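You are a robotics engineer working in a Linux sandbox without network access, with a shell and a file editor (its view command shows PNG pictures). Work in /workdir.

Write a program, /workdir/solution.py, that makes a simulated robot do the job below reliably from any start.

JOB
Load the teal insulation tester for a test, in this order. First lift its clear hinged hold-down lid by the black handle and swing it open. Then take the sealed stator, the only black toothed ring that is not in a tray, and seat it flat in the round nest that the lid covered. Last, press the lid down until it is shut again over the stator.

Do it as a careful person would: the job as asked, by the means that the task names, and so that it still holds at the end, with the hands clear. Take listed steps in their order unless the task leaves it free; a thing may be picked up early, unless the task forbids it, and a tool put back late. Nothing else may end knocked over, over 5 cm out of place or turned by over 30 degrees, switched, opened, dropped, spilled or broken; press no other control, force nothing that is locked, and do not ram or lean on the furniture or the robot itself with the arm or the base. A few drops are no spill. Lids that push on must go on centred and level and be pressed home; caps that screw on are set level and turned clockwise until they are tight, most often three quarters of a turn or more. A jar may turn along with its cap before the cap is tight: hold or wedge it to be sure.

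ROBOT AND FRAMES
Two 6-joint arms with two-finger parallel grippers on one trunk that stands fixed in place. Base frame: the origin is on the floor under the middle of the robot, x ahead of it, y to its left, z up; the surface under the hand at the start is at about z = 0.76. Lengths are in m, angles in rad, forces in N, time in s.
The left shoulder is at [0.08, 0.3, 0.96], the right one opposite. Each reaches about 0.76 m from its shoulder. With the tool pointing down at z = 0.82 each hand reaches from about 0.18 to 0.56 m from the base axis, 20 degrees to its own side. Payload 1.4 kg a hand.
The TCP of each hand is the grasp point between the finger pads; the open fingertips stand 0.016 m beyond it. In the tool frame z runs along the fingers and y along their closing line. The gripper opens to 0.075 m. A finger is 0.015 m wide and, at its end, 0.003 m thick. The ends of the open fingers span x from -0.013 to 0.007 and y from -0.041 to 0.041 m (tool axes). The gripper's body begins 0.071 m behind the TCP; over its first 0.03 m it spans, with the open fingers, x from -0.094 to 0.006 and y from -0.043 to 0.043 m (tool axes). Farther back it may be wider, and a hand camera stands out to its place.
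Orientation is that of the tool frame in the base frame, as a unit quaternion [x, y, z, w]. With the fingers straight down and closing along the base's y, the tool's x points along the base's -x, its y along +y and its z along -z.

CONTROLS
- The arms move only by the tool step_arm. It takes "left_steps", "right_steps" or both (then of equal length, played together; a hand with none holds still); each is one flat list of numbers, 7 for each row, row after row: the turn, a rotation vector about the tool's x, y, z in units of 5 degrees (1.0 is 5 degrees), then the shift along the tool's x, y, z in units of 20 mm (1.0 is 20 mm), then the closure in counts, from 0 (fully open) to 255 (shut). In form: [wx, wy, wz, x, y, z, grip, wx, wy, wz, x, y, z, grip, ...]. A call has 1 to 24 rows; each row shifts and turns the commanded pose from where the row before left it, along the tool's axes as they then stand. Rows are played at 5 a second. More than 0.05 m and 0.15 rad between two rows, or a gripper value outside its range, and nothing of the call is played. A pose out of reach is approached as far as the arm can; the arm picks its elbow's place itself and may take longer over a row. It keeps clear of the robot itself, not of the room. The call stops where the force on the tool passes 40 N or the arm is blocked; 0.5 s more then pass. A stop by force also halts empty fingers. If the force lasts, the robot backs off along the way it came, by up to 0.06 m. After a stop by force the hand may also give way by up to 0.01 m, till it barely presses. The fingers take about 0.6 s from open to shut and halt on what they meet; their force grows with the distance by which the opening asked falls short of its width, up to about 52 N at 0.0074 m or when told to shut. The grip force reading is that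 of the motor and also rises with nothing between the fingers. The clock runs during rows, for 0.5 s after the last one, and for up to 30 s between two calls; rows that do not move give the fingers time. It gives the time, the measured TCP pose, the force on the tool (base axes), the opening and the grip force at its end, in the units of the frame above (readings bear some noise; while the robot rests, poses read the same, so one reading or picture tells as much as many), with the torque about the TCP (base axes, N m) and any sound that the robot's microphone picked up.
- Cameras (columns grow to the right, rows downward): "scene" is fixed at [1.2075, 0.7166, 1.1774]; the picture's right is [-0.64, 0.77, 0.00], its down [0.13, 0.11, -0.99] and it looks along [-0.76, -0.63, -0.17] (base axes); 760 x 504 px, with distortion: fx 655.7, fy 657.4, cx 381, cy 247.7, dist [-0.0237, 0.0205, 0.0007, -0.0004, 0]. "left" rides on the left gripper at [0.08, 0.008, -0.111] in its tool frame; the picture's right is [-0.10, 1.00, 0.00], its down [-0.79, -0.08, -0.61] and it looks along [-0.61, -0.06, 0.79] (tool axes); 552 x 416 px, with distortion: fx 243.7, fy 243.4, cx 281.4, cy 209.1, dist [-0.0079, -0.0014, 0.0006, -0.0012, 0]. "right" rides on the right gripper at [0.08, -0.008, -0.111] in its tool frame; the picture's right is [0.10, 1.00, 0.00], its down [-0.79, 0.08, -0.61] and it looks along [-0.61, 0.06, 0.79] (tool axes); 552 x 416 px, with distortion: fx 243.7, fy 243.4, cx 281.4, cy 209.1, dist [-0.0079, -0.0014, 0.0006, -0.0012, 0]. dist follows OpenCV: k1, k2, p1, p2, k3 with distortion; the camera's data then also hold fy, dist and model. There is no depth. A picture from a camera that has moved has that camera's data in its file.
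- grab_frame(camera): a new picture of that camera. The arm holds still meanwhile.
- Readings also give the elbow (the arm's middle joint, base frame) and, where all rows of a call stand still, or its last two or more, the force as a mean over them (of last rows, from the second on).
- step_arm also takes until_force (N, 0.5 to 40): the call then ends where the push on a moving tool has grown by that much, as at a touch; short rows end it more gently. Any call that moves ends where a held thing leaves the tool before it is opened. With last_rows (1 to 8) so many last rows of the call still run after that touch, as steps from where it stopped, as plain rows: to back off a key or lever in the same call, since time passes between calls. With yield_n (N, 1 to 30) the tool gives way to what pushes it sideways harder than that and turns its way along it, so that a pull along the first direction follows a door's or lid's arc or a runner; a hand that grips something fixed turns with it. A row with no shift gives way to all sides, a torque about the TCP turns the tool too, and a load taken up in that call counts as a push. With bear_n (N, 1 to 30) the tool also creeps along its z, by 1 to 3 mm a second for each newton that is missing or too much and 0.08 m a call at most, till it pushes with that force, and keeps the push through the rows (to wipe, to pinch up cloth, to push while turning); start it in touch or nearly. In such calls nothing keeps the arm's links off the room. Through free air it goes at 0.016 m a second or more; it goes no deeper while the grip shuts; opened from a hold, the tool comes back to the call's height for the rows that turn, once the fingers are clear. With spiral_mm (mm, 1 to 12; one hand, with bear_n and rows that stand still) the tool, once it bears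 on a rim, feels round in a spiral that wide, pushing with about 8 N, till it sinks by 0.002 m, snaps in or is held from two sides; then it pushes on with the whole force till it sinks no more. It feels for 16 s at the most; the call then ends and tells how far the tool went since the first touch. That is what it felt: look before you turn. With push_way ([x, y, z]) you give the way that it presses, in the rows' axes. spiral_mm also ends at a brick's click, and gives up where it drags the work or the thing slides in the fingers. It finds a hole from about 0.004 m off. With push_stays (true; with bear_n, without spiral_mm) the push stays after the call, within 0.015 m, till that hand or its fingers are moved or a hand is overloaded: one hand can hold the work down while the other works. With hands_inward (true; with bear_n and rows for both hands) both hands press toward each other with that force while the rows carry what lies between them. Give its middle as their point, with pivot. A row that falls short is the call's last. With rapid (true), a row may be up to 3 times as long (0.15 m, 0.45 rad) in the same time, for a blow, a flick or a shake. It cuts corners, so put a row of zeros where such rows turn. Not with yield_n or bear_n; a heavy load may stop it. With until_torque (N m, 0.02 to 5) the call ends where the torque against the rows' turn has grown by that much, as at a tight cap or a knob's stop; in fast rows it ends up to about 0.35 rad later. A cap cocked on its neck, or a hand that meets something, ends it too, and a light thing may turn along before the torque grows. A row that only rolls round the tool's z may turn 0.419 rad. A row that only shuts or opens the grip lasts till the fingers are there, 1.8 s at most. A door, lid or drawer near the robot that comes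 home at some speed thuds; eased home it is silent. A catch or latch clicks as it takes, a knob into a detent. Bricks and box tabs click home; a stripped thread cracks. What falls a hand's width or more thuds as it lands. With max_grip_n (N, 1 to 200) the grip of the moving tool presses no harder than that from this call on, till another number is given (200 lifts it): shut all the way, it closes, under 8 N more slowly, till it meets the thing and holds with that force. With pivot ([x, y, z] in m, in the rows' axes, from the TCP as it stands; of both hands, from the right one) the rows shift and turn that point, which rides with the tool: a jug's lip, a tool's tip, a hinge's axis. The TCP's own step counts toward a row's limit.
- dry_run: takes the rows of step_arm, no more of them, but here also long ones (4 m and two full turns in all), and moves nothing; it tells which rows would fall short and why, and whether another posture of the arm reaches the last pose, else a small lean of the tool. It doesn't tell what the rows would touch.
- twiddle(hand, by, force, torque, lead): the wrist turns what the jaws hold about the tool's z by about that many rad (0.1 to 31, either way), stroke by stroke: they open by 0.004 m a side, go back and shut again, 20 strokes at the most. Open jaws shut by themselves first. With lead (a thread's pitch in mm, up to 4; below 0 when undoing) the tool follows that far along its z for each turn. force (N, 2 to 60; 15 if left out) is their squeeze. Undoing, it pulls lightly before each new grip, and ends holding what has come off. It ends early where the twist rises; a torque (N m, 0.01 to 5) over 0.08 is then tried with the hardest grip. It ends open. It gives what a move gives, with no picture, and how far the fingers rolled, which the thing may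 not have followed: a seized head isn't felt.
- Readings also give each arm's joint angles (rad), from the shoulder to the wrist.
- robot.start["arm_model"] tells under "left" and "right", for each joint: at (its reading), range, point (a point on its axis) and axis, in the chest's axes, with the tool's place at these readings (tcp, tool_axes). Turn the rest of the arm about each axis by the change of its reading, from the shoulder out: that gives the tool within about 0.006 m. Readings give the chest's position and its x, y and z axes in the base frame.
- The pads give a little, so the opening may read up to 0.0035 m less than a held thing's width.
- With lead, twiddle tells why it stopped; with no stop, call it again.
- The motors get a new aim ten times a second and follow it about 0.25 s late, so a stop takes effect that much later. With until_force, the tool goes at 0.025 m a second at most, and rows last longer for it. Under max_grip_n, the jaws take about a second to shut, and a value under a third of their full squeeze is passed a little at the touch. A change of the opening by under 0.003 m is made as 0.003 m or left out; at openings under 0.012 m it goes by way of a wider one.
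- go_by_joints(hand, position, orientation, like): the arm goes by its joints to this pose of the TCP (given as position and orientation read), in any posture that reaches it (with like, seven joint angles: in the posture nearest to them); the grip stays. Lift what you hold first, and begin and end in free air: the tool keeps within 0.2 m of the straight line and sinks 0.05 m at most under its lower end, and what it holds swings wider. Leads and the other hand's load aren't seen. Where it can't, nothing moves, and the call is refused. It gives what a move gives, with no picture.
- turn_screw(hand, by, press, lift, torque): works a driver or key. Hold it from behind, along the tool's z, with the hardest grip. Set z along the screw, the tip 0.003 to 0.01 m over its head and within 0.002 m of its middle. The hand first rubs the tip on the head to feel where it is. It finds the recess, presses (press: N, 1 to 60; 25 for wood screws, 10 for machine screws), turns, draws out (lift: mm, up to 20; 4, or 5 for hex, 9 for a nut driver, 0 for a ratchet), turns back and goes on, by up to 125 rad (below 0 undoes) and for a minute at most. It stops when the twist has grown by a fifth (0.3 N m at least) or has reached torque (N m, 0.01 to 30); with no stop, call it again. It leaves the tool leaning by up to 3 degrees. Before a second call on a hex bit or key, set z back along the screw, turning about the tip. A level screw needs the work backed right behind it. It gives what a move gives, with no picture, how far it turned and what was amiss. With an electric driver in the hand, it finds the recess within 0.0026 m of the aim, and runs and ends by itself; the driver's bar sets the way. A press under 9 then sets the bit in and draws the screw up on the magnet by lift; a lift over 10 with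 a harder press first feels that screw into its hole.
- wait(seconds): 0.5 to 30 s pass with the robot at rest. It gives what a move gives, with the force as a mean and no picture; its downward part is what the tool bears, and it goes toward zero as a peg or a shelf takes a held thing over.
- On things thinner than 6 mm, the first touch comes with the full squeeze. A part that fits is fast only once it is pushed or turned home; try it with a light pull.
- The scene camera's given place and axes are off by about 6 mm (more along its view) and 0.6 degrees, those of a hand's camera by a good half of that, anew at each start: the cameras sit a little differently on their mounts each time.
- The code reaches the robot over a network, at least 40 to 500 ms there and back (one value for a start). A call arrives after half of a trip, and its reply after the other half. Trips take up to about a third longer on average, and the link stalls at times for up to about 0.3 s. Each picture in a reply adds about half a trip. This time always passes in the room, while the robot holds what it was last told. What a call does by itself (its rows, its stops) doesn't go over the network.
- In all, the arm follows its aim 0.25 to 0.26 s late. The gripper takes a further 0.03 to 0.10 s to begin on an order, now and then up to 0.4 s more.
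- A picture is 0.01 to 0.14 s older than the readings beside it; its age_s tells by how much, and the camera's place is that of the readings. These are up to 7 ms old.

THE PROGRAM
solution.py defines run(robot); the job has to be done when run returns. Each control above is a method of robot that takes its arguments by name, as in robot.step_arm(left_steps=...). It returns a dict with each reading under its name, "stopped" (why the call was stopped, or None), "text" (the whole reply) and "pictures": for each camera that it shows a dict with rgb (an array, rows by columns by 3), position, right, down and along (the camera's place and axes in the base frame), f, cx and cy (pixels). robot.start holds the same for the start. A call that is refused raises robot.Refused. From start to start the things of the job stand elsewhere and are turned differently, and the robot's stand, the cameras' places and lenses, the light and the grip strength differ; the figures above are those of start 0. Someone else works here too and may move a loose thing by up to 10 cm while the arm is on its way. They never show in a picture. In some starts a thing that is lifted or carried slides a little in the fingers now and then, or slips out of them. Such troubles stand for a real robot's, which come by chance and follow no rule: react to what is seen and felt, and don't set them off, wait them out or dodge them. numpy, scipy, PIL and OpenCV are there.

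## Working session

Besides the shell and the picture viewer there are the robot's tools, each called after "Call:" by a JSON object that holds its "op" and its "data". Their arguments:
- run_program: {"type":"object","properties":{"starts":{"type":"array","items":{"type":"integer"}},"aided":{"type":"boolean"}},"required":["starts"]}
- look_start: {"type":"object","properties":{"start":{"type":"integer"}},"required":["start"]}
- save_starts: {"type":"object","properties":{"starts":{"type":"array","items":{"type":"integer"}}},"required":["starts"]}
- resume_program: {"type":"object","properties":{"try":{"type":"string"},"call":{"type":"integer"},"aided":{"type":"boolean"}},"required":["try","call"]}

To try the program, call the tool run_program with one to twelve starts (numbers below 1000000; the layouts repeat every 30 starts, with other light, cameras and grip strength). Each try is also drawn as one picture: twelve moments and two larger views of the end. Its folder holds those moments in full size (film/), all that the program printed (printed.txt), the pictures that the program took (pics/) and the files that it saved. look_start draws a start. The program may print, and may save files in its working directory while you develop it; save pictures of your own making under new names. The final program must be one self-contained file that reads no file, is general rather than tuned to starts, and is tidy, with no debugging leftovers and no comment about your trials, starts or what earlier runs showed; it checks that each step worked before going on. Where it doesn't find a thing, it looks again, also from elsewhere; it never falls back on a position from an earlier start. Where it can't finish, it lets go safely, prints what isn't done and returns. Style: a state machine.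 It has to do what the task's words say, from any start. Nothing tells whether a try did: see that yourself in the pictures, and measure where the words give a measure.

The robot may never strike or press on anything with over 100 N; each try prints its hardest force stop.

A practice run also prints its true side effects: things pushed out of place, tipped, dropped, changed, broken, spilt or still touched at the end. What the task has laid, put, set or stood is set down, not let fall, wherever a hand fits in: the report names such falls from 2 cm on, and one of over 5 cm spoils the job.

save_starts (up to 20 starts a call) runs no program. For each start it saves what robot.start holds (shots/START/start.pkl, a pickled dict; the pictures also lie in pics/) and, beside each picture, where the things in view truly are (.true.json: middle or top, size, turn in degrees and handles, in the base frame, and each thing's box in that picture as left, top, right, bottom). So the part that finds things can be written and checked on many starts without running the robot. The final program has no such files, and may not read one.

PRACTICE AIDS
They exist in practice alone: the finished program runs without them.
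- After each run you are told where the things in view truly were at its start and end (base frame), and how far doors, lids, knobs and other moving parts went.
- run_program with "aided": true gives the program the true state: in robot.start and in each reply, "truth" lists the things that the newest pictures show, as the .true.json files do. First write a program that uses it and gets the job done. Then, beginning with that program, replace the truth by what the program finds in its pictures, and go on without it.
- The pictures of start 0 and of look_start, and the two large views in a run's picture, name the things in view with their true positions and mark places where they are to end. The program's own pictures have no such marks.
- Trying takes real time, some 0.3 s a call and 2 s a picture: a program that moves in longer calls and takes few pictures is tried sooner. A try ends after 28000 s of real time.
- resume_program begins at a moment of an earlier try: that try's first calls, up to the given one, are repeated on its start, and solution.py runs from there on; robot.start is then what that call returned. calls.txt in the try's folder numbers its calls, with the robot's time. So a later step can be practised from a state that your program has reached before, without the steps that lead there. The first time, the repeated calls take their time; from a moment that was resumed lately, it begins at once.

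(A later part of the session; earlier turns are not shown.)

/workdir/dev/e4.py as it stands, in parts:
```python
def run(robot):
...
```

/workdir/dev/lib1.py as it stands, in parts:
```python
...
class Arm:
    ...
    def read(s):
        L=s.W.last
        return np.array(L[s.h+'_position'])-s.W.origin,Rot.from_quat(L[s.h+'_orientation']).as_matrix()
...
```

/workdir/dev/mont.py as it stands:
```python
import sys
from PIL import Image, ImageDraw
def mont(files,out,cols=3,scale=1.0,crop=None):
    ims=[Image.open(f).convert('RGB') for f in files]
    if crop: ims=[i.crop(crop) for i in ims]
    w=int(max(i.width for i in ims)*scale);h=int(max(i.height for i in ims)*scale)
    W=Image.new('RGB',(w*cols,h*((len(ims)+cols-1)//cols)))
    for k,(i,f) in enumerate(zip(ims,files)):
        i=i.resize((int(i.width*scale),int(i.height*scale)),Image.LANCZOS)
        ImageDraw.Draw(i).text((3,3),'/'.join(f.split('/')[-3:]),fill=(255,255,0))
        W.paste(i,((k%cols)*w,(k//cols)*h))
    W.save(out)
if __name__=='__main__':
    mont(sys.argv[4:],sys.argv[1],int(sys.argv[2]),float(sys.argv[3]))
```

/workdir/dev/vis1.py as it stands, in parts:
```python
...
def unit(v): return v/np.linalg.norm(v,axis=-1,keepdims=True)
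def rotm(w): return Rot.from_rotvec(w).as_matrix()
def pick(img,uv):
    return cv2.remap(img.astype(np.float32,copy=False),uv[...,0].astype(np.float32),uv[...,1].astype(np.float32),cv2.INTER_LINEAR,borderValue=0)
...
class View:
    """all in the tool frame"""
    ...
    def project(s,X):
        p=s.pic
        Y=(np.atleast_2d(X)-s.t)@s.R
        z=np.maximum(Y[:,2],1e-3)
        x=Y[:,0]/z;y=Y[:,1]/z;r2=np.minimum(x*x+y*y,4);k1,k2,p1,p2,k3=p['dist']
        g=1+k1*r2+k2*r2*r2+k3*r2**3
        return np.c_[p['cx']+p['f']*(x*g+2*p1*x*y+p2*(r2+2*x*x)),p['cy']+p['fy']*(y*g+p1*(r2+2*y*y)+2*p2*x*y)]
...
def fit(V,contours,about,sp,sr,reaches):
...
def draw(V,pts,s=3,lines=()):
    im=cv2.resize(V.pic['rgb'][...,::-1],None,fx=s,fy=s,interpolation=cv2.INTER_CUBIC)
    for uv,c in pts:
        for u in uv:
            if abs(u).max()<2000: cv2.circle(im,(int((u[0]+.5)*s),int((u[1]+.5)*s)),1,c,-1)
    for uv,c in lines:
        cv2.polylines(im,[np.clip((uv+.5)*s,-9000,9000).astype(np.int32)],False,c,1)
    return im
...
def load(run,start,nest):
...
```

```bash
cd /workdir/dev; cat ../runs/007_start17/printed.txt | tail -60; ls ../runs/007_start17/pics; python3 -c "
from mont import mont
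import glob
f=sorted(glob.glob('../runs/007_start17/pics/*left.png'))[-6:]
print(f)
mont(f,'../pics/m.png',3,1.0)
"
```

```text
watch    r t4 pos [ -82.9 -211.8  961.4] bias [ 2.9  1.8 -1.4] [ 0.2 -0.2  0.8] F [-7.4, 1.5, -2.7] w 0.075 gf 0.2  
   look#0 r w dp [-0.8 -1.5  2.7] dr [-0.1 -1.9  1.1] n [44 18 29 53] sd [0.6 0.6 0.6] LID -0.0 ST ([-219.0, -185.0, 773.0], -134.0, 0)
look     l t8 pos [-90.5  50.5 972.8] bias [ 0.5 -0.5 -2.8] [ 0.3  0.5 -0.8] F [-9.3, 4.9, -3.8] w 0.075 gf 0.0  
   look#1 l look dp [ 3.6 -0.5  0.3] dr [ 1.  -0.4 -0.4] n [29 17 66 26] sd [0.6 0.8 0.8] LID -0.0 ST ([-219.0, -185.0, 773.0], -134.0, 0)
pre      l t12 pos [-75.1   0.3 916.4] bias [-0.9 -0.3 -5.7] [0.1 0.3 0.3] F [0.8, -0.4, 1.5] w 0.034 gf 0.1  
   look#2 l pre dp [-3.3 -0.7  1.8] dr [ 1.3 -1.1 -0. ] n [39  0 37 48] sd [0.3 0.6 0.6] LID -0.0 ST ([-219.0, -185.0, 773.0], -134.0, 0)
at2      l t16 pos [-31.8  -1.2 883.5] bias [ 0.3  0.8 -5.6] [ 0.3  0.6 -0.1] F [-1.1, 1.4, 2.2] w 0.034 gf 0.1  
grip     l t18 pos [-33.3  -0.7 880.9] bias [ 1.8  0.3 -3. ] [-0.4 -0.1  0.3] F [-1.9, -0.7, 1.2] w 0.0099 gf 29.9  
phi8     l t19 pos [-32.9  -0.6 881.9] bias [ 6.7  0.8 10.8] [-0.9 -1.2  0.6] F [-3.4, 1.4, -2.0] w 0.0099 gf 30.0  
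phi16    l t21 pos [-30.9   0.  887.6] bias [16.5  0.7 31.2] [-1.6 -4.9  1. ] F [-4.5, 0.8, -4.7] w 0.0099 gf 29.8  
phi24    l t22 pos [-22.6   0.9 904.3] bias [26.3 -0.3 45.3] [-2.9 -8.3  1.1] F [-8.3, 1.8, -3.1] w 0.0099 gf 30.6  
phi32    l t24 pos [  0.2   0.8 931. ] bias [23.3 -1.2 42.3] [-3.4 -7.3  1.5] F [-11.9, 5.4, -2.5] w 0.0093 gf 27.9  
phi40    l t25 pos [ 11.2   1.2 940.3] bias [22.  -2.3 39.8] [-3.9 -6.9  1.6] F [-10.0, 2.7, -6.7] w 0.0093 gf 27.9  
phi48    l t26 pos [ 24.5   1.1 947.9] bias [21.  -3.2 37.6] [-4.  -6.8  1.8] F [-12.1, 5.6, -4.6] w 0.0093 gf 27.6  
phi50    l t27 pos [ 27.7   1.  949.3] bias [20.5 -3.9 35.7] [-4.2 -6.6  1.7] F [-15.0, 7.4, -3.1] w 0.0093 gf 27.7  
relax    l t28 pos [ 26.6   0.1 948.5] bias [1.1 0.9 0.8] [-0.1 -0.4  0.3] F [-1.9, 2.1, -0.4] w 0.0093 gf 27.5  
grip     l t29 pos [ 26.7   0.2 948.8] bias [1.  0.8 0.5] [-0.  -0.3  0.3] F [1.7, -1.1, 0.9] w 0.0253 gf 0.1  
back0    l t30 pos [-23.9  -0.9 989.4] bias [-3.   1.1  4.4] [ 0.1 -0.1  0.3] F [5.6, -3.5, 0.5] w 0.0253 gf 0.0  
   look#3 r b dp [-1.1 -2.1  2.6] dr [-0.2 -1.9  0.9] n [53 17 41 55] sd [0.6 0.5 0.6] LID 45.2 ST ([-219.0, -185.0, 773.0], -134.0, 0)
pushpre  l t34 pos [-96.    1.9 945.1] bias [-2.  -1.9  4.9] [-0.2 -0.7 -0.7] F [4.5, -3.9, -0.5] w 0.0 gf 25.8  
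   look#4 l pp dp [-3.3 -0.7  1.8] dr [ 1.3 -1.1 -0. ] n [18 13 16  3] sd [1.5 1.1 1.3] REJ LID 45.2 ST ([-219.0, -185.0, 773.0], -134.0, 0)
pushpre  l t36 pos [-77.4  -1.4 900. ] bias [-0.6  1.4 -5. ] [0.8 0.1 0.1] F [-1.2, 0.6, 3.0] w 0.0 gf 25.8  
   look#5 l pp dp [-3.8  1.   2.4] dr [ 1.1 -1.2  0.8] n [33 12 18 25] sd [0.5 0.4 0.3] LID 45.2 ST ([-219.0, -185.0, 773.0], -134.0, 0)
   look#6 r pp dp [-1.1 -2.2  3. ] dr [-0.2 -1.8  1.2] n [55 17 35 49] sd [0.6 0.5 0.6] LID 45.2 ST ([-219.0, -185.0, 773.0], -134.0, 0)
push     l t38 pos [-50.3   0.6 895.5] bias [ 1.8  0.5 -4.5] [ 1.   0.3 -0.3] F [-4.2, 2.3, 2.2] w 0.0 gf 25.9  
   look#7 r p dp [-1.3 -2.1  2.8] dr [-0.2 -1.9  1.2] n [51 20 41 58] sd [0.6 0.5 0.6] LID 45.2 ST ([-219.0, -185.0, 773.0], -134.0, 0)
push     l t39 pos [-29.8  -1.6 901.7] bias [ 3.2  1.9 -3.3] [ 0.6  0.7 -0. ] F [-7.7, 4.4, 2.9] w 0.0 gf 25.7  
   look#8 r p dp [-1.2 -2.2  2.8] dr [-0.1 -1.8  1. ] n [46 20 39 56] sd [0.6 0.5 0.6] LID 53.8 ST ([-219.0, -185.0, 773.0], -134.0, 0)
push     l t40 pos [-10.7  -1.2 916.2] bias [ 5.2  2.7 -2.8] [0.1 0.4 0.2] F [-7.1, 4.1, 1.2] w 0.0 gf 26.2  
   look#9 r p dp [-1.5 -1.9  2.6] dr [-0.1 -1.9  1. ] n [50 17 38 60] sd [0.6 0.6 0.6] LID 64.8 ST ([-219.0, -185.0, 773.0], -134.0, 0)
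push     l t42 pos [ 10.5  -0.1 928.5] bias [5.6 2.3 1.3] [-0.3 -0.5  0.3] F [-6.7, 2.5, 0.1] w 0.0 gf 26.3  
   look#10 r p dp [-1.3 -2.2  2.8] dr [-0.1 -1.8  1. ] n [51 18 44 57] sd [0.6 0.6 0.6] LID 75.7 ST ([-219.0, -185.0, 773.0], -134.0, 0)
push     l t43 pos [ 30.    0.1 938.5] bias [6.5 1.7 6.6] [-0.5 -1.3  0.3] F [-10.4, 5.0, 1.4] w 0.0 gf 25.9  
   look#11 r p dp [-1.4 -2.1  2.9] dr [-0.1 -1.8  1. ] n [51 18 41 54] sd [0.6 0.5 0.6] LID 85.2 ST ([-219.0, -185.0, 773.0], -134.0, 0)
push     l t44 pos [ 50.1   0.4 945.6] bias [7.  0.9 9.7] [-0.6 -2.   0.3] F [-8.1, 2.9, -1.5] w 0.0 gf 26.1  
   look#12 r p dp [-1.4 -2.   3. ] dr [-0.2 -1.8  1. ] n [48 16 37 43] sd [0.6 0.6 0.6] LID 94.8 ST ([-219.0, -185.0, 773.0], -134.0, 0)
push     l t46 pos [ 55.5  -1.4 941.5] bias [14.1  2.1 16.3] [-1.4 -3.7  0.3] F [-18.6, 8.3, 0.3] w 0.0 gf 25.6  
   look#13 r p dp [-3.6 -1.8  0.9] dr [-0.2 -2.4  1. ] n [52 16 45 45] sd [0.6 0.6 0.6] LID 95.0 ST ([-219.0, -185.0, 773.0], -134.0, 0)
push     l t47 pos [ 58.7  -1.1 942.7] bias [16.5  2.8 20.4] [-2.  -4.5  0.2] F [-18.4, 6.8, 1.6] w 0.0 gf 25.8  
   look#14 r p dp [-6.3 -2.2 -2.4] dr [-0.2 -3.2  1.1] n [53 15 45 41] sd [0.6 0.6 0.6] LID 95.0 ST ([-219.0, -185.0, 773.0], -134.0, 0)
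   look#15 l pe dp [-3.8  1.   2.4] dr [ 1.1 -1.2  0.8] n [ 0  0  0 34] sd [5.6 3.4 1.7] REJ LID 95.0 ST ([-219.0, -185.0, 773.0], -134.0, 0)
back     l t49 pos [-76.3   0.4 933.6] bias [-1.7 -0.4  6.4] [-0.6 -0.6  0.1] F [5.0, -2.9, -2.0] w 0.0 gf 25.8  
   look#16 r b dp [-1.7 -2.1  3.2] dr [-0.2 -1.8  1. ] n [51 16 36 48] sd [0.6 0.6 0.6] LID 94.9 ST ([-219.0, -185.0, 773.0], -134.0, 0)
   look#17 l b dp [-3.8  1.   2.4] dr [ 1.1 -1.2  0.8] n [ 0  7  8 33] sd [1.1 2.8 1.2] REJ LID 94.9 ST ([-219.0, -185.0, 773.0], -134.0, 0)
   look#18 l s dp [-2.2 -2.1 -0. ] dr [ 1.2 -1.8 -0.5] n [56 18 60 75] sd [0.5 0.7 0.7] LID 94.9 ST ([-219.0, -185.0, 773.0], -134.0, 0)
s        l t56 pos [-251.  -135.3  916.6] bias [-1.5  0.1 -3.6] [ 0.2  0.4 -0.5] F [-5.4, 8.2, -2.4] w 0.075 gf 0.1  
   look#19 l s dp [-0.8 -1.7 -2.9] dr [ 0.7 -2.1 -0.5] n [ 8 18 34 32] sd [0.7 2.  1.2] LID 94.9 ST ([-219.0, -185.0, 773.0], -134.0, 0)
s        l t58 pos [-223.3 -177.   875.4] bias [  4.3  -8.  -12.4] [ 1.3  1.  -0.3] F [-2.9, 3.2, 2.1] w 0.075 gf 0.1  
   look#20 l s dp [ 1.6 -1.7 -3.9] dr [ 0.5 -2.4 -0.5] n [ 0 19 33 29] sd [1.1 1.5 1.6] LID 94.9 ST ([-219.0, -185.0, 773.0], -134.0, 0)
s        l t59 pos [-245.7 -142.6  875.5] bias [ 4.3 -9.2 -2.5] [0.3 0.4 0. ] F [5.4, -7.2, -1.0] w 0.075 gf 0.1  
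   look#21 l s dp [-0.5 -0.5 -4.6] dr [ 1.3 -2.   0.2] n [ 0 16 21 37] sd [1.9 2.4 1.8] LID 94.9 ST ([-219.0, -185.0, 773.0], -134.0, 0)
s        l t61 pos [-240.3 -152.4  847.1] bias [  4.6  -7.7 -14.1] [ 0.9  0.9 -0.3] F [-1.7, 3.1, 2.7] w 0.075 gf 0.1  
   look#22 l s dp [-0.5 -0.5 -4.6] dr [ 1.3 -2.   0.2] n [ 0 14 19 13] sd [1.9 2.3 1.7] REJ LID 94.9 ST ([-219.0, -185.0, 773.0], -134.0, 0)
s        l t62 pos [-224.1 -176.2  835.6] bias [  5.1  -8.8 -12.6] [ 1.   1.1 -0.4] F [-4.1, 6.4, 0.5] w 0.075 gf 0.0  
   look#23 l s dp [-0.5 -0.5 -4.6] dr [ 1.3 -2.   0.2] n [ 0 11 14  7] sd [2.2 2.1 1.7] REJ LID 94.9 ST ([-219.0, -185.0, 773.0], -134.0, 0)
000_left.json
000_left.png
000_right.json
000_right.png
000_scene.json
000_scene.png
003_right.json
003_right.png
007_left.json
007_left.png
010_left.json
010_left.png
028_right.json
028_right.png
031_left.json
031_left.png
033_left.json
033_left.png
034_right.json
034_right.png
036_right.json
036_right.png
038_right.json
038_right.png
041_right.json
041_right.png
043_right.json
043_right.png
045_right.json
045_right.png
047_right.json
047_right.png
050_right.json
050_right.png
052_right.json
052_right.png
053_left.json
053_left.png
055_right.json
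055_right.png
056_left.json
056_left.png
060_left.json
060_left.png
062_left.json
062_left.png
065_left.json
065_left.png
067_left.json
067_left.png
069_left.json
069_left.png
071_left.json
071_left.png
['../runs/007_start17/pics/060_left.png', '../runs/007_start17/pics/062_left.png', '../runs/007_start17/pics/065_left.png', '../runs/007_start17/pics/067_left.png', '../runs/007_start17/pics/069_left.png', '../runs/007_start17/pics/071_left.png']
```

View /workdir/pics/m.png

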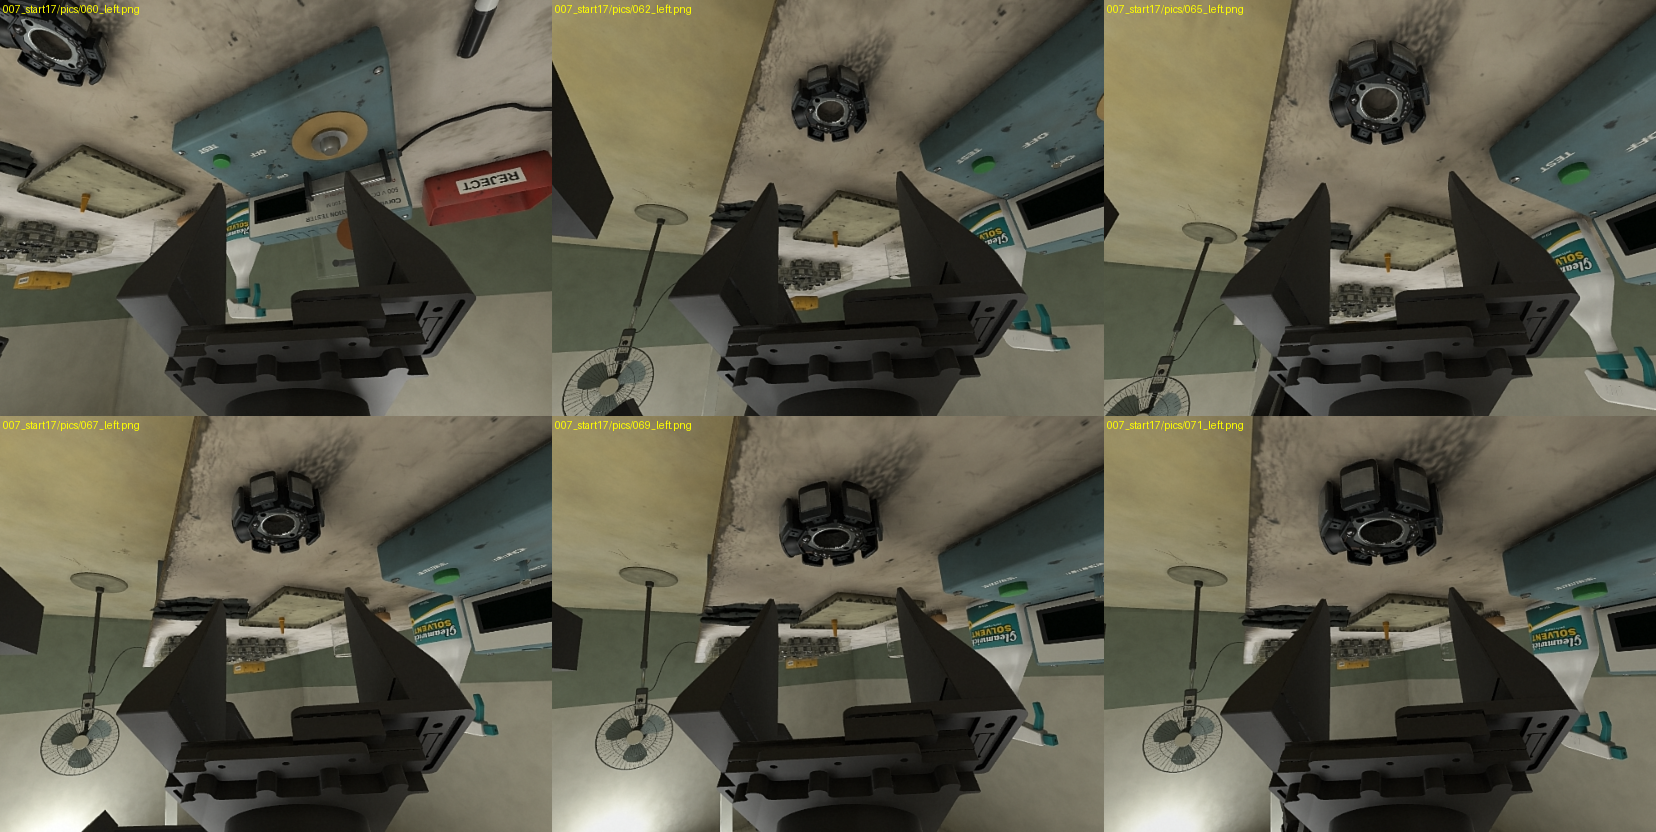

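```bash
cd /workdir/dev; python3 -c "
import cv2,numpy as np
a=cv2.imread('../runs/007_start17/pics/065_left.png')[20:160,200:350]
b=cv2.imread('../runs/007_start17/pics/071_left.png')[25:165,205:355]
o=np.hstack([cv2.resize(x,None,fx=6,fy=6,interpolation=cv2.INTER_CUBIC) for x in (a,b)])
o=(255*(o/255.)**0.6).astype(np.uint8)
cv2.imwrite('../pics/z.png',o)
"
python3 - <<'E'
import pickle
d=pickle.load(open('/workdir/shots/17/start.pkl','rb'))
print(d['arm_model']['left']); print(d['arm_model']['right']); print([k for k in d])
print(open('/workdir/runs/007_start17/pics/071_left.json').read()[:900])
E
cat ../shots/17/pics/*left.true.json | head -c 2500
```

```text
{'at': [0.00279, 0.46635, 0.0, 1.627, 1.04755, 1.56469, -0.00541], 'range': [[-2.58309, 3.01942], [-1.53589, 2.05949], [0.0, 0.0], [0.03491, 3.05433], [-1.53589, 1.53589], [0.03491, 3.10669], [-2.05949, 2.05949]], 'point': [[0.06, 0.3, -0.0409], [0.08, 0.2999, 0.0], [0.08, 0.2999, 0.0], [0.1987, 0.2996, 0.2358], [0.4409, 0.2989, 0.1655], [0.4805, 0.2988, 0.0916], [0.441, 0.2987, 0.0562]], 'axis': [[0.0, 0.0, -1.0], [0.0028, 1.0, 0.0], [0.0, 0.0, 0.0], [0.0028, 1.0, 0.0], [0.0028, 1.0, 0.0], [1.0, -0.0028, 0.0007], [-0.0007, 0.0062, 1.0]], 'slides': [False, False, False, False, False, False, False], 'tcp': [0.3971, 0.2983, -0.0748], 'tool_axes': [[-1.0, 0.0082, -0.0008], [0.0082, 0.9999, -0.0062], [0.0007, -0.0062, -1.0]]}
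{'at': [0.00436, 0.46635, 0.0, 1.62979, 1.04545, 1.57725, -0.00524], 'range': [[-2.58309, 3.01942], [-1.53589, 2.05949], [0.0, 0.0], [0.03491, 3.05433], [-1.53589, 1.53589], [0.03491, 3.10669], [-2.05949, 2.05949]], 'point': [[0.06, -0.3, -0.0409], [0.08, -0.2999, 0.0], [0.08, -0.2999, 0.0], [0.1987, -0.2994, 0.2358], [0.4408, -0.2983, 0.1648], [0.4803, -0.2981, 0.0908], [0.4408, -0.2985, 0.0555]], 'axis': [[0.0, 0.0, 1.0], [-0.0044, 1.0, 0.0], [0.0, 0.0, 0.0], [-0.0044, 1.0, 0.0], [-0.0044, 1.0, 0.0], [-1.0, -0.0044, 0.0], [0.0, -0.0065, -1.0]], 'slides': [False, False, False, False, False, False, False], 'tcp': [0.3968, -0.2998, -0.0755], 'tool_axes': [[-1.0, -0.0097, 0.0001], [-0.0097, 0.9999, -0.0065], [0.0, -0.0065, -1.0]]}
['stopped', 'text', 'clock', 'left_position', 'left_orientation', 'left_contact_force', 'left_wrist_torque', 'left_gripper_width', 'left_grasp_force', 'left_joint angles', 'left_elbow', 'right_position', 'right_orientation', 'right_contact_force', 'right_wrist_torque', 'right_gripper_width', 'right_grasp_force', 'right_joint angles', 'right_elbow', 'chest position', 'chest axes', 'pictures', 'arm_model']
{"position": [0.3045, -0.0449, 0.8702], "right": [0.8667, 0.4981, 0.0279], "down": [0.0693, -0.1755, 0.9821], "along": [0.494, -0.8492, -0.1866], "f": 243.7, "cx": 281.4, "cy": 209.1, "fy": 243.4, "dist": [-0.0079, -0.0014, 0.0006, -0.0012, 0], "model": "radial", "age_s": 0.033}
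{"time_s": 0.0, "things": [{"name": "tester lid", "centre": [0.592, 0.015, 0.847], "handles": [[0.56, 0.015, 0.882]], "moves": "turns", "axis": [0.0, 1.0, 0.0], "pivot": [0.667, 0.015, 0.85], "now": -0.0, "shut_open": [0.0, 95.0], "box": [7, 277, 147, 361]}, {"name": "sealed stator", "centre": [0.376, -0.17, 0.773], "size": [0.08, 0.08, 0.026], "yaw": -134.0, "tilt": 0, "foot_top_z": [0.76, 0.786]}, {"name": "tester nest", "top": [0.595, 0.015, 0.812], "size": [0.088, 0.088], "yaw": -90.0}, {"name": "rubber stamp", "centre": [0.36, 0.34, 0.799], "size": [0.062, 0.03, 0.078], "yaw": -86.0, "tilt": 0, "foot_top_z": [0.76, 0.838], "box": [285, 47, 363, 117]}, {"name": "pad of batch slips", "centre": [0.375, 0.19, 0.764], "size": [0.128, 0.09, 0.009], "yaw": -86.0, "tilt": 0, "foot_top_z": [0.76, 0.769], "box": [62, 43, 243, 174]}, {"name": "ink pad", "centre": [0.535, 0.315, 0.768], "size": [0.11, 0.144, 0.016], "yaw": -90.0, "tilt": 0, "foot_top_z": [0.76, 0.776], "box": [255, 173, 350, 267]}, {"name": "marker pen", "centre": [0.52, 0.185, 0.769], "size": [0.135, 0.02, 0.018], "yaw": -8.0, "tilt": 0, "foot_top_z": [0.76, 0.778], "box": [188, 183, 206, 213]}, {"name": "rag", "centre": [0.38, -0.472, 0.769], "corners": [[0.468, -0.463, 0.766], [0.447, -0.409, 0.76], [0.29, -0.519, 0.764], [0.331, -0.568, 0.765]], "top_z": 0.786, "own_corners": [[0.3, -0.461, 0.761], [0.306, -0.547, 0.77], [0.468, -0.463, 0.766], [0.447, -0.409, 0.76]], "lies_open": 0.58}, {"name": "grooved block", "centre": [0.36, -0.508, 0.765], "size": [0.022, 0.025, 0.01], "yaw": -63.0, "tilt": 0, "foot_top_z": [0.76, 0.77]}, {"name": "test button", "centre": [0.56, -0.13, 0.814], "handles": [[0.56, -0.13, 0.819]], "moves": "slides", "axis": [0.0, 0.0, -1.0], "now": -0.0, "shut_open": [0.0, 0.004]}, {"name":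 "drip pan", "centre": [0.577, -0.44, 0.768], "size": [0.235, 0.2, 0.016], "yaw": -88.0, "tilt": 0, "foot_top_z": [0.76, 0.776]}, {"name": "nozzle cap", "centre": [0.57, -0.5, 0.784], "size": [0.014, 0.014, 0.04], "yaw": -90.0, "tilt": 0, "foot_top_z": [0.764, 0.804]}, {"name": "tester power switch", "centre": [0.608, -0.08, 0.822], "handles": [[0.604, -0.08, 0.832]], "moves": "turns", "axis": [0.0, 1.0, 0.0], "pivot": [0.614, -0.08, 0.81], "now": -0.0, "shut_open": [0.0, 50.0], "box": [33, 314, 50, 324]}, {"name": "contact pad", "centre": [0.595, 0.015, 0.837], "moves": "slides", "axis": [0.0, 0.0, 1.0], "now": -0.0, "shut_open": [0.0, 0.003], "box": [67, 311, 107, 331]}, {"name": "seal
```

View /workdir/pics/z.png

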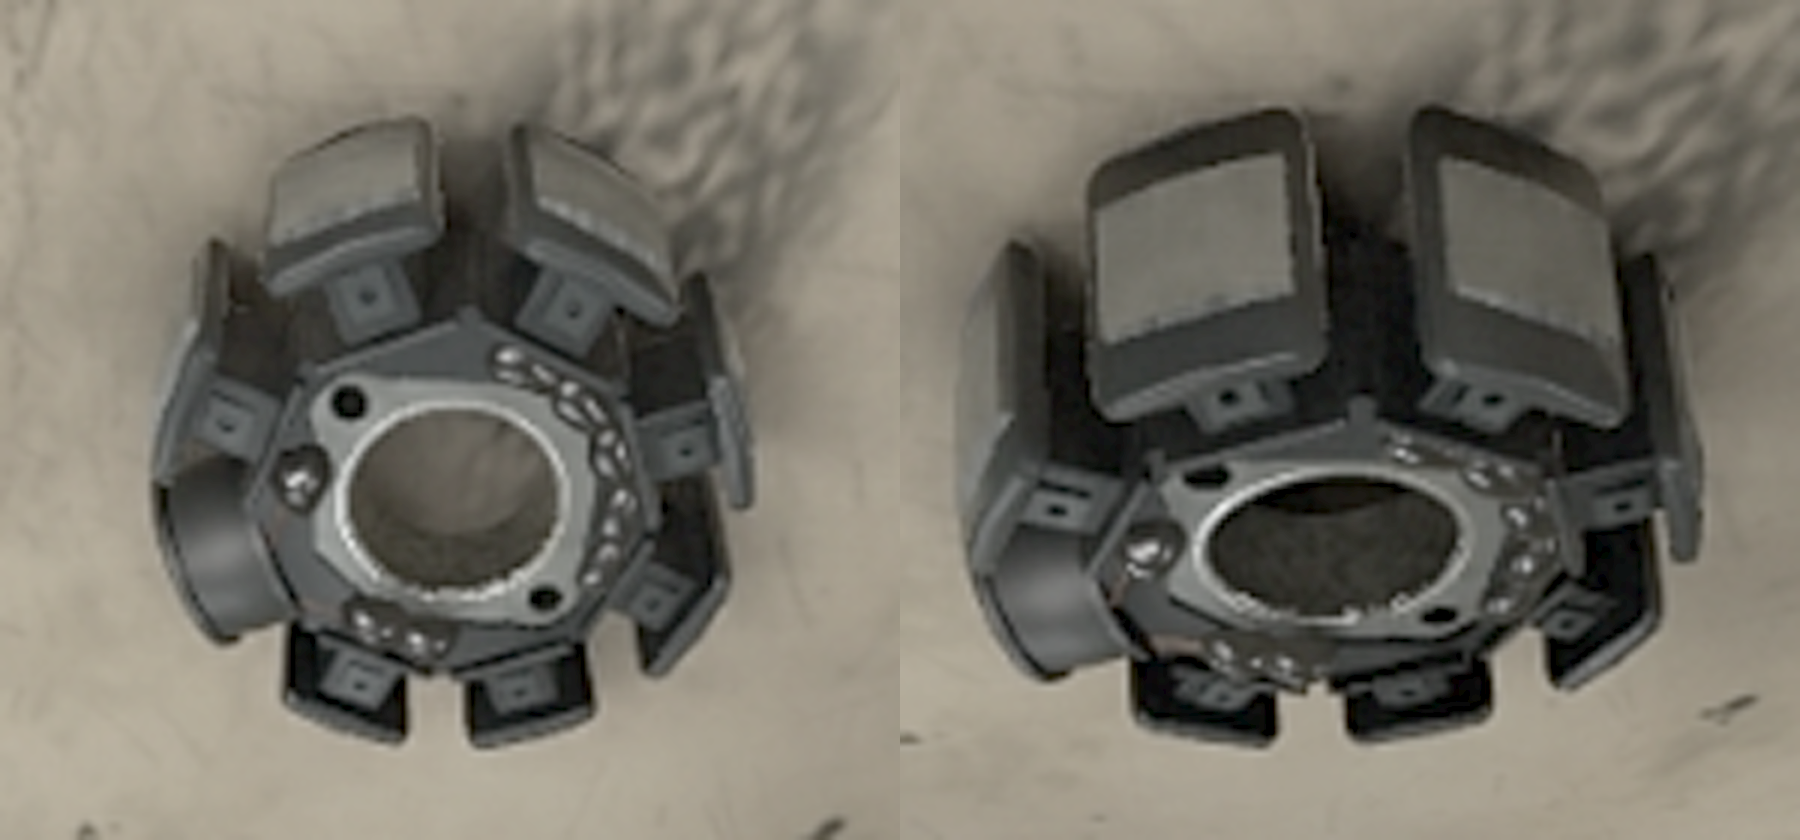

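```bash
cd /workdir/dev; cat > t4.py <<'E'
from vis1 import *
import pickle
def logged(run):
    out=[]
    for i,e in enumerate(pickle.load(open(f'../runs/{run}/log.pkl','rb'))):
        V=View(e['pic'],e['mount'],e['state'][e['cam']+'_gripper_width']); V.t=e['t'].copy();V.R=e['R'].copy();V.e=e;V.name=f'{run[:3]}/{i}';V.tcp=e['pose'][0]
        out.append(V)
    return out
if __name__=='__main__':
    Vs=logged('007_start17')
    rows=[]
    for i in (19,20,23):
        V=Vs[i]; c=V.project(np.array([-0.219,-0.185,0.773]))[0].astype(int)
        sl=(slice(max(0,c[1]-70),max(0,c[1]-70)+140),slice(c[0]-80,c[0]+80))
        f=lambda a,lo,hi:cv2.applyColorMap(np.clip((a[sl]-lo)/(hi-lo)*255,0,255).astype(np.uint8),cv2.COLORMAP_TURBO)
        rows.append(np.hstack([V.pic['rgb'][sl][...,::-1],f(V.lum,0,4),f(V.u,-0.3,0.3),f(V.v,-0.4,0.4)]))
    o=cv2.resize(np.vstack(rows),None,fx=2.6,fy=2.6,interpolation=cv2.INTER_NEAREST)
    bar=cv2.applyColorMap(np.tile(np.linspace(0,255,o.shape[1]).astype(np.uint8),(20,1)),cv2.COLORMAP_TURBO)
    cv2.imwrite('../pics/z.png',np.vstack([o,bar]))
E
python3 t4.py
```

```text
(no output)
```

View /workdir/pics/z.png

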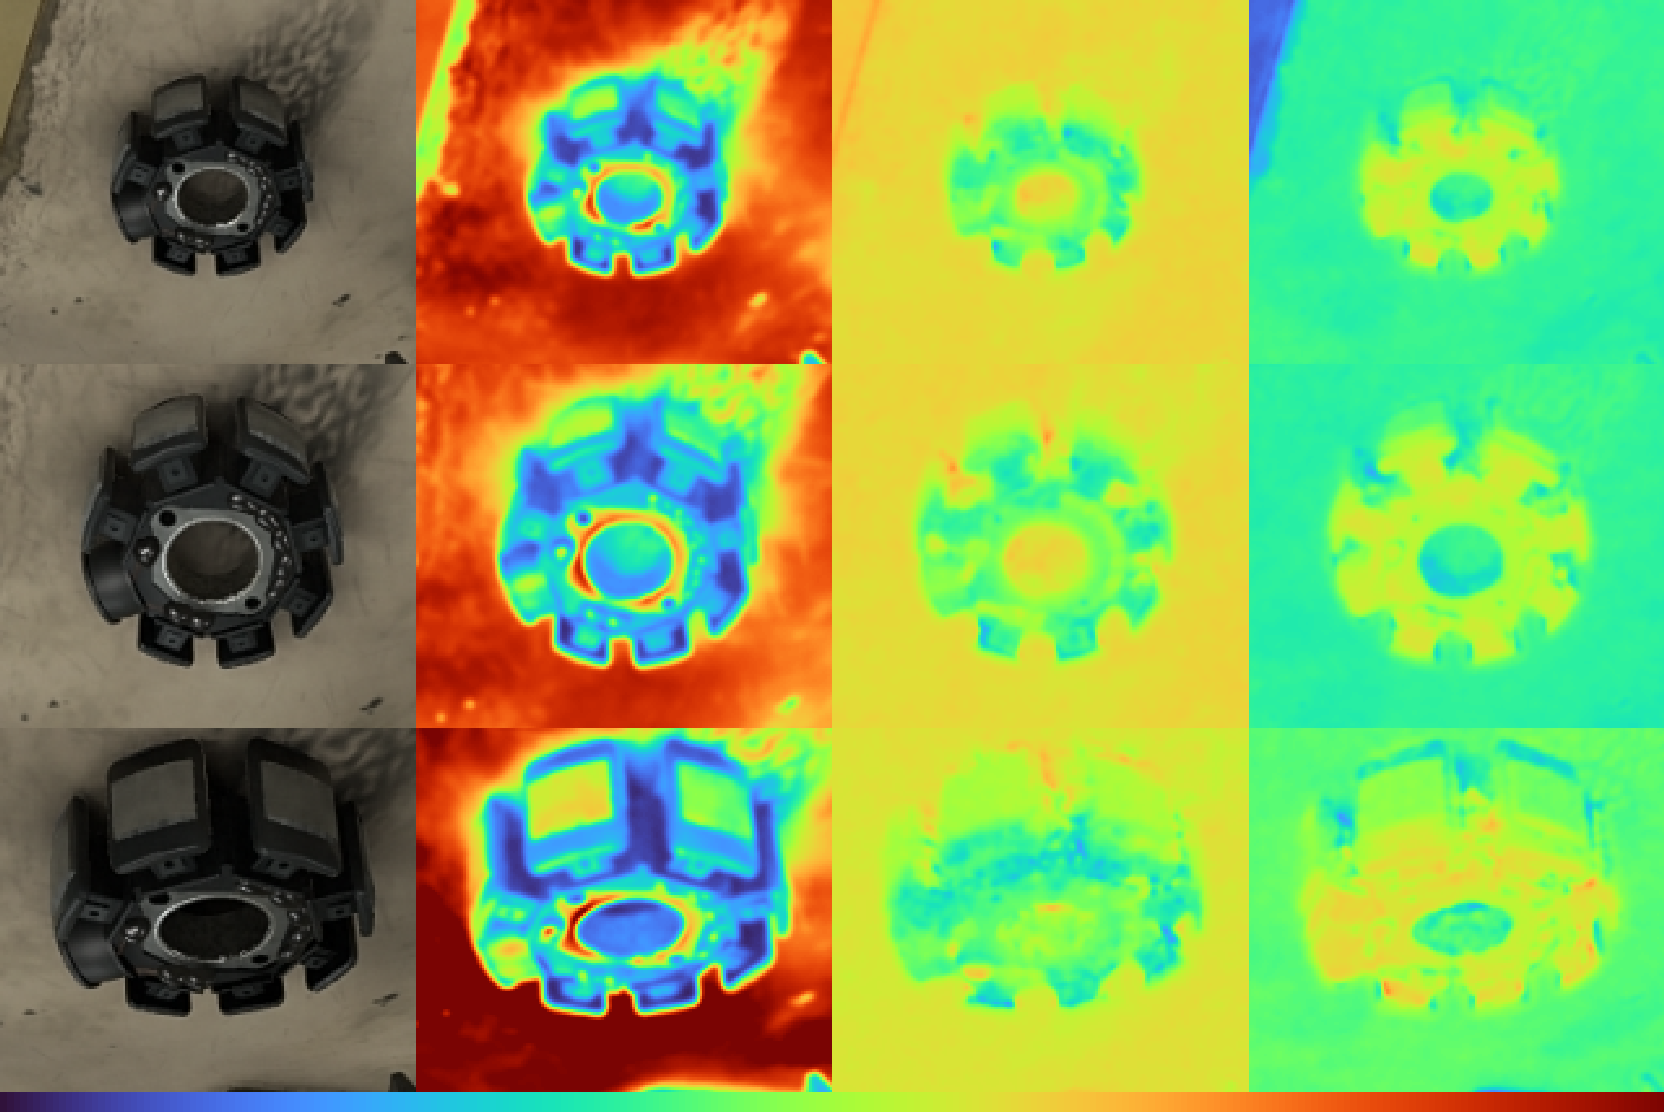

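```bash
cd /workdir/dev; cat > t5.py <<'E'
from t4 import *
from scipy.optimize import least_squares
def steps(V,P,N,T,inner,outer,reach):
    uv=V.project(P); t=unit(V.project(P+1e-4*T)-uv+1e-12); n=np.c_[t[:,1],-t[:,0]]
    n*=np.sign(((V.project(P+1e-4*N)-uv)*n).sum(1))[:,None]
    s=np.arange(-reach-1,reach+1.01,0.5)
    line=uv[:,None]+s[None,:,None]*n[:,None]
    g=pick(V.img.mean(2),line); fr=pick(V.free,line)
    grad=g[:,2:]-g[:,:-2]; s=s[1:-1]
    sc=grad*(fr[:,2:]*fr[:,:-2]>0.99)*np.exp(-0.5*(s/reach)**2)
    j=np.clip(sc.argmax(1),1,sc.shape[1]-2);i=np.arange(len(P))
    a,b,c=grad[i,j-1],grad[i,j],grad[i,j+1]
    good=(sc[i,j]>0.07*g[i,j+1]+1)&(b>=a)&(b>=c)
    d=s[j]+0.25*(a-c)/np.minimum(a-2*b+c,-1e-6)
    return uv+d[:,None]*n,n,good
S0=dict(ro=39.5,ri=37.,al=15.5,z0=0.,z1=26.,bore=13.7,zb=22.,fa=11.5,f0=6.5,f1=19.5,fr=40.)
def stator_outline(eye,S=S0,sel=None):
    """in the stator's frame"""
    P=[];N=[];T=[];K=[];M=[]
    up=np.array([0,0,1.])
    def add(r,a,z,n,t,k,m):
        r,a,z=np.broadcast_arrays(r,a,z); e=np.c_[np.cos(a),np.sin(a),0*a]; f=np.cross(up,e)
        p=r[:,None]*e*1e-3+z[:,None]*up*1e-3
        B=lambda c:c[0]*e+c[1]*f+c[2]*up
        face=lambda c:((eye-p)*B(c)).sum(1)/np.linalg.norm(eye-p,axis=1)
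        P.append(p);N.append(B(n));T.append(B(t));K.append(np.full(len(a),k));M.append(m(face)&np.ones(len(a),bool))
    for k in range(8):
        a0=k*np.pi/4; al=np.radians(S['al']); arc=a0+np.radians(np.linspace(-11,11,6)); zs=np.linspace(4,22,5)
        add(S['ro'],arc,S['z1'],(1,0,1),(0,1,0),0,lambda f:f((1,0,0))<-0.05)
        add(S['ro'],arc,S['z0'],(1,0,-1),(0,1,0),1,lambda f:f((1,0,0))>0.05)
        for sg in (-1,1):
            add(S['ro'],a0+sg*al,zs,(1,sg,0),(0,0,1),2,lambda f:(f((1,0,0))*f((0,sg,0))<0)&((f((1,0,0))<0)&(zs>16)|(abs(f((1,0,0)))<0.3)))
            add(S['ri'],a0+sg*al,zs,(-1,sg,0),(0,0,1),2,lambda f:(f((1,0,0))<0)&(f((0,sg,0))<0)&(zs>16))
            add(S['fr'],a0+sg*np.radians(S['fa']),np.linspace(9,17,4),(0,-sg,0),(0,0,1),4,lambda f:f((1,0,0))>0.35)
        arc=a0+np.radians(np.linspace(-8,8,5))
        add(S['fr'],arc,S['f0'],(0,0,1),(0,1,0),4,lambda f:f((1,0,0))>0.35)
        add(S['fr'],arc,S['f1'],(0,0,-1),(0,1,0),4,lambda f:f((1,0,0))>0.35)
    add(S['bore'],np.arange(32)*np.pi/16,S['zb'],(1,0,0),(0,1,0),3,lambda f:True)
    P,N,T,K,M=[np.concatenate(a) for a in (P,N,T,K,M)]
    if sel is not None: M=sel
    return P[M],N[M],T[M],K[M],M
def rz(d): return Rot.from_euler('z',d,degrees=True).as_matrix()
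def into(V,c,yaw):
    Q=rz(yaw); V.t=Q.T@(V.t-c); V.R=Q.T@V.R; V.edges=lambda *a:steps(V,*a)
def cont(S):
    def f(V):
        P,N,T,K,M=stator_outline(V.t,S); return [[P[K==k],N[K==k],T[K==k],None,None] for k in range(5)]
    return f
if __name__=='__main__':
    Vs=logged('007_start17')[18:24]
    for V in Vs: into(V,np.array([-0.219,-0.185,0.76]),-134)
    W=[V for V in load('004_start6',6,(0.595,0.115)) if V.e['cam']=='right'] if 0 else []
    S=dict(S0)
    for it in range(3):
        D=[]
        for V in Vs:
            f=fit(V,cont(S),np.zeros(3),0.004,0.03,(8,6,4,3,2) if it==0 else (2,2))
            P,N,T,K,M=stator_outline(V.t,S); q,n,g=steps(V,P,N,T,0,0,2); D.append((M,q,n,g))
            print(V.name,f['x'][:3]*1000,np.degrees(f['x'][3:]),f['sd'][:3]*1000,np.degrees(f['sd'][3:]),np.bincount(f['kind'][abs(f['r'])<1],minlength=5),np.bincount(K))
        keys=['ri','al','z0','z1','bore','zb','fa','f0','f1','ro']
        base=[(V.t.copy(),V.R.copy()) for V in Vs]
        def res(x):
            s=dict(S); s.update(zip(keys,x)); r=[(x[:len(keys)]-[S0[k] for k in keys])*0.7,[(s['z0']+s['z1']-26)*20]]
            for i,(V,(M,q,n,g)) in enumerate(zip(Vs,D)):
                y=x[len(keys)+6*i:][:6]; Q=rotm(y[3:]*1e-2); V.t=y[:3]*1e-3+Q@base[i][0]; V.R=Q@base[i][1]
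                r.append(((V.project(stator_outline(V.t,s,M)[0])-q)*n).sum(1)[g]); r.append(y*0.1)
            return np.concatenate(r)
        o=least_squares(res,np.r_[[S[k] for k in keys],np.zeros(6*len(Vs))],loss='cauchy',f_scale=0.5,max_nfev=15); res(o.x)
        S.update(zip(keys,o.x)); print({k:round(float(v),2) for k,v in S.items()})
    ims=[]
    for V in Vs:
        P,N,T,K,M=stator_outline(V.t,S); q,n,g=steps(V,P,N,T,0,0,2)
        im=draw(V,[(V.project(P),(0,0,255)),(q[g],(0,255,0))],4); c=(V.project(np.array([0,0,0.013]))[0]*4).astype(int)
        im=np.pad(im,((300,300),(300,300),(0,0)))[c[1]+30:c[1]+570,c[0]+20:c[0]+580]; ims.append((255*(im/255.)**0.7).astype(np.uint8))
    cv2.imwrite('../pics/z.png',np.vstack([np.hstack(ims[:3]),np.hstack(ims[3:])]))
E
python3 t5.py
```

```text
007/18 [-0.793  -1.7072  2.1231] [ 0.1507 -1.881  -1.3033] [0.7717 1.0795 1.129 ] [0.7812 0.8183 0.2788] [18  7 11 16 20] [27 20 26 32 44]
007/19 [-0.6434 -2.1117  2.9167] [ 1.1752 -0.7385 -0.2543] [0.3476 0.8828 0.9567] [0.7245 0.9016 0.4475] [21 15 17 15 19] [25 21 29 32 36]
007/20 [-0.3018 -2.931   4.5   ] [-2.293   0.2091  0.3326] [0.2542 0.5064 0.7061] [0.8183 0.9101 0.3709] [25  6 17 27  5] [27 17 33 32 16]
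007/21 [-0.7397 -3.7712  2.3612] [ 1.1532 -0.8853 -0.2311] [0.3112 0.8435 0.6131] [0.4494 0.565  0.3848] [24 12 14  6 25] [26 21 26 32 42]
007/22 [-0.6997 -3.0897  4.9965] [ 0.6992 -0.8903 -0.463 ] [0.2772 0.7535 0.484 ] [0.4366 0.5197 0.3661] [23  8 11  5 19] [26 21 26 32 42]
007/23 [-0.3817 -2.3482  3.7312] [ 0.6394 -1.5769 -1.3068] [0.2489 0.5589 0.3898] [0.4042 0.4423 0.3251] [20  9 10  4 19] [26 20 23 32 37]
{'ro': 39.14, 'ri': 36.38, 'al': 15.31, 'z0': 0.31, 'z1': 25.69, 'bore': 13.95, 'zb': 19.83, 'fa': 12.68, 'f0': 6.23, 'f1': 20.08, 'fr': 40.0}
007/18 [-0.1105 -0.1669  0.2325] [ 0.0174 -0.0256  0.0437] [0.6907 1.0791 1.0649] [0.7304 0.7363 0.2578] [15  7 15 30 21] [26 20 26 32 44]
007/19 [ 0.0364  0.111  -0.0771] [ 0.0923 -0.0072  0.1522] [0.3475 0.8688 0.8815] [0.6321 0.8083 0.3627] [21 16 16 29 29] [25 21 29 32 36]
007/20 [ 0.0017  0.0817 -0.0685] [ 0.2612 -0.2628 -0.0304] [0.3054 0.536  0.662 ] [0.7641 0.882  0.3027] [17 10 16 26 12] [26 18 31 32 23]
007/21 [-0.0781 -0.021  -0.0247] [-0.0305  0.1615 -0.0474] [0.2865 0.7181 0.504 ] [0.4067 0.5142 0.2977] [22 19 14 31 37] [26 21 26 32 42]
007/22 [ 0.1251  0.5625 -0.3329] [0.3116 0.0982 0.0087] [0.2653 0.7068 0.407 ] [0.3972 0.4746 0.2957] [20 12 11 29 30] [26 21 26 32 42]
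007/23 [ 0.0015  0.2752 -0.113 ] [0.2031 0.1604 0.1041] [0.2089 0.5127 0.3095] [0.3075 0.3652 0.244 ] [23  7 12 30 36] [26 19 23 32 40]
{'ro': 39.02, 'ri': 36.7, 'al': 15.43, 'z0': 0.19, 'z1': 25.81, 'bore': 14.07, 'zb': 19.59, 'fa': 12.81, 'f0': 5.96, 'f1': 19.84, 'fr': 40.0}
007/18 [-0.165  -0.3644  0.3422] [-0.1217 -0.006  -0.0126] [0.7123 1.1132 1.0944] [0.7346 0.7674 0.2805] [16  7 12 29 19] [26 20 26 32 44]
007/19 [ 0.0116 -0.114   0.0896] [-0.1082 -0.1548  0.0531] [0.3384 0.8501 0.8516] [0.6226 0.7779 0.3592] [23 14 18 30 32] [25 21 29 32 36]
007/20 [ 0.1835  0.1164 -0.1066] [ 0.2426 -0.5143  0.0356] [0.2946 0.5083 0.6069] [0.6672 0.8154 0.2875] [22 12 18 29 14] [26 18 31 32 29]
007/21 [ 0.0385  0.1011 -0.1062] [-0.0346 -0.0042  0.0512] [0.2849 0.7381 0.5068] [0.4233 0.5022 0.3059] [21 16 13 28 38] [26 21 26 32 42]
007/22 [0.0007 0.0669 0.005 ] [ 0.0292 -0.0709  0.0557] [0.2502 0.7237 0.4115] [0.3967 0.4605 0.2971] [20 12 11 29 31] [26 21 26 32 42]
007/23 [-0.0075 -0.0424  0.0247] [ 0.0443  0.026  -0.0012] [0.1933 0.4612 0.2872] [0.2903 0.3662 0.2362] [22 14 13 30 35] [26 19 23 32 40]
{'ro': 38.81, 'ri': 36.68, 'al': 15.47, 'z0': 0.04, 'z1': 25.96, 'bore': 14.04, 'zb': 19.63, 'fa': 12.78, 'f0': 6.07, 'f1': 19.9, 'fr': 40.0}
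```

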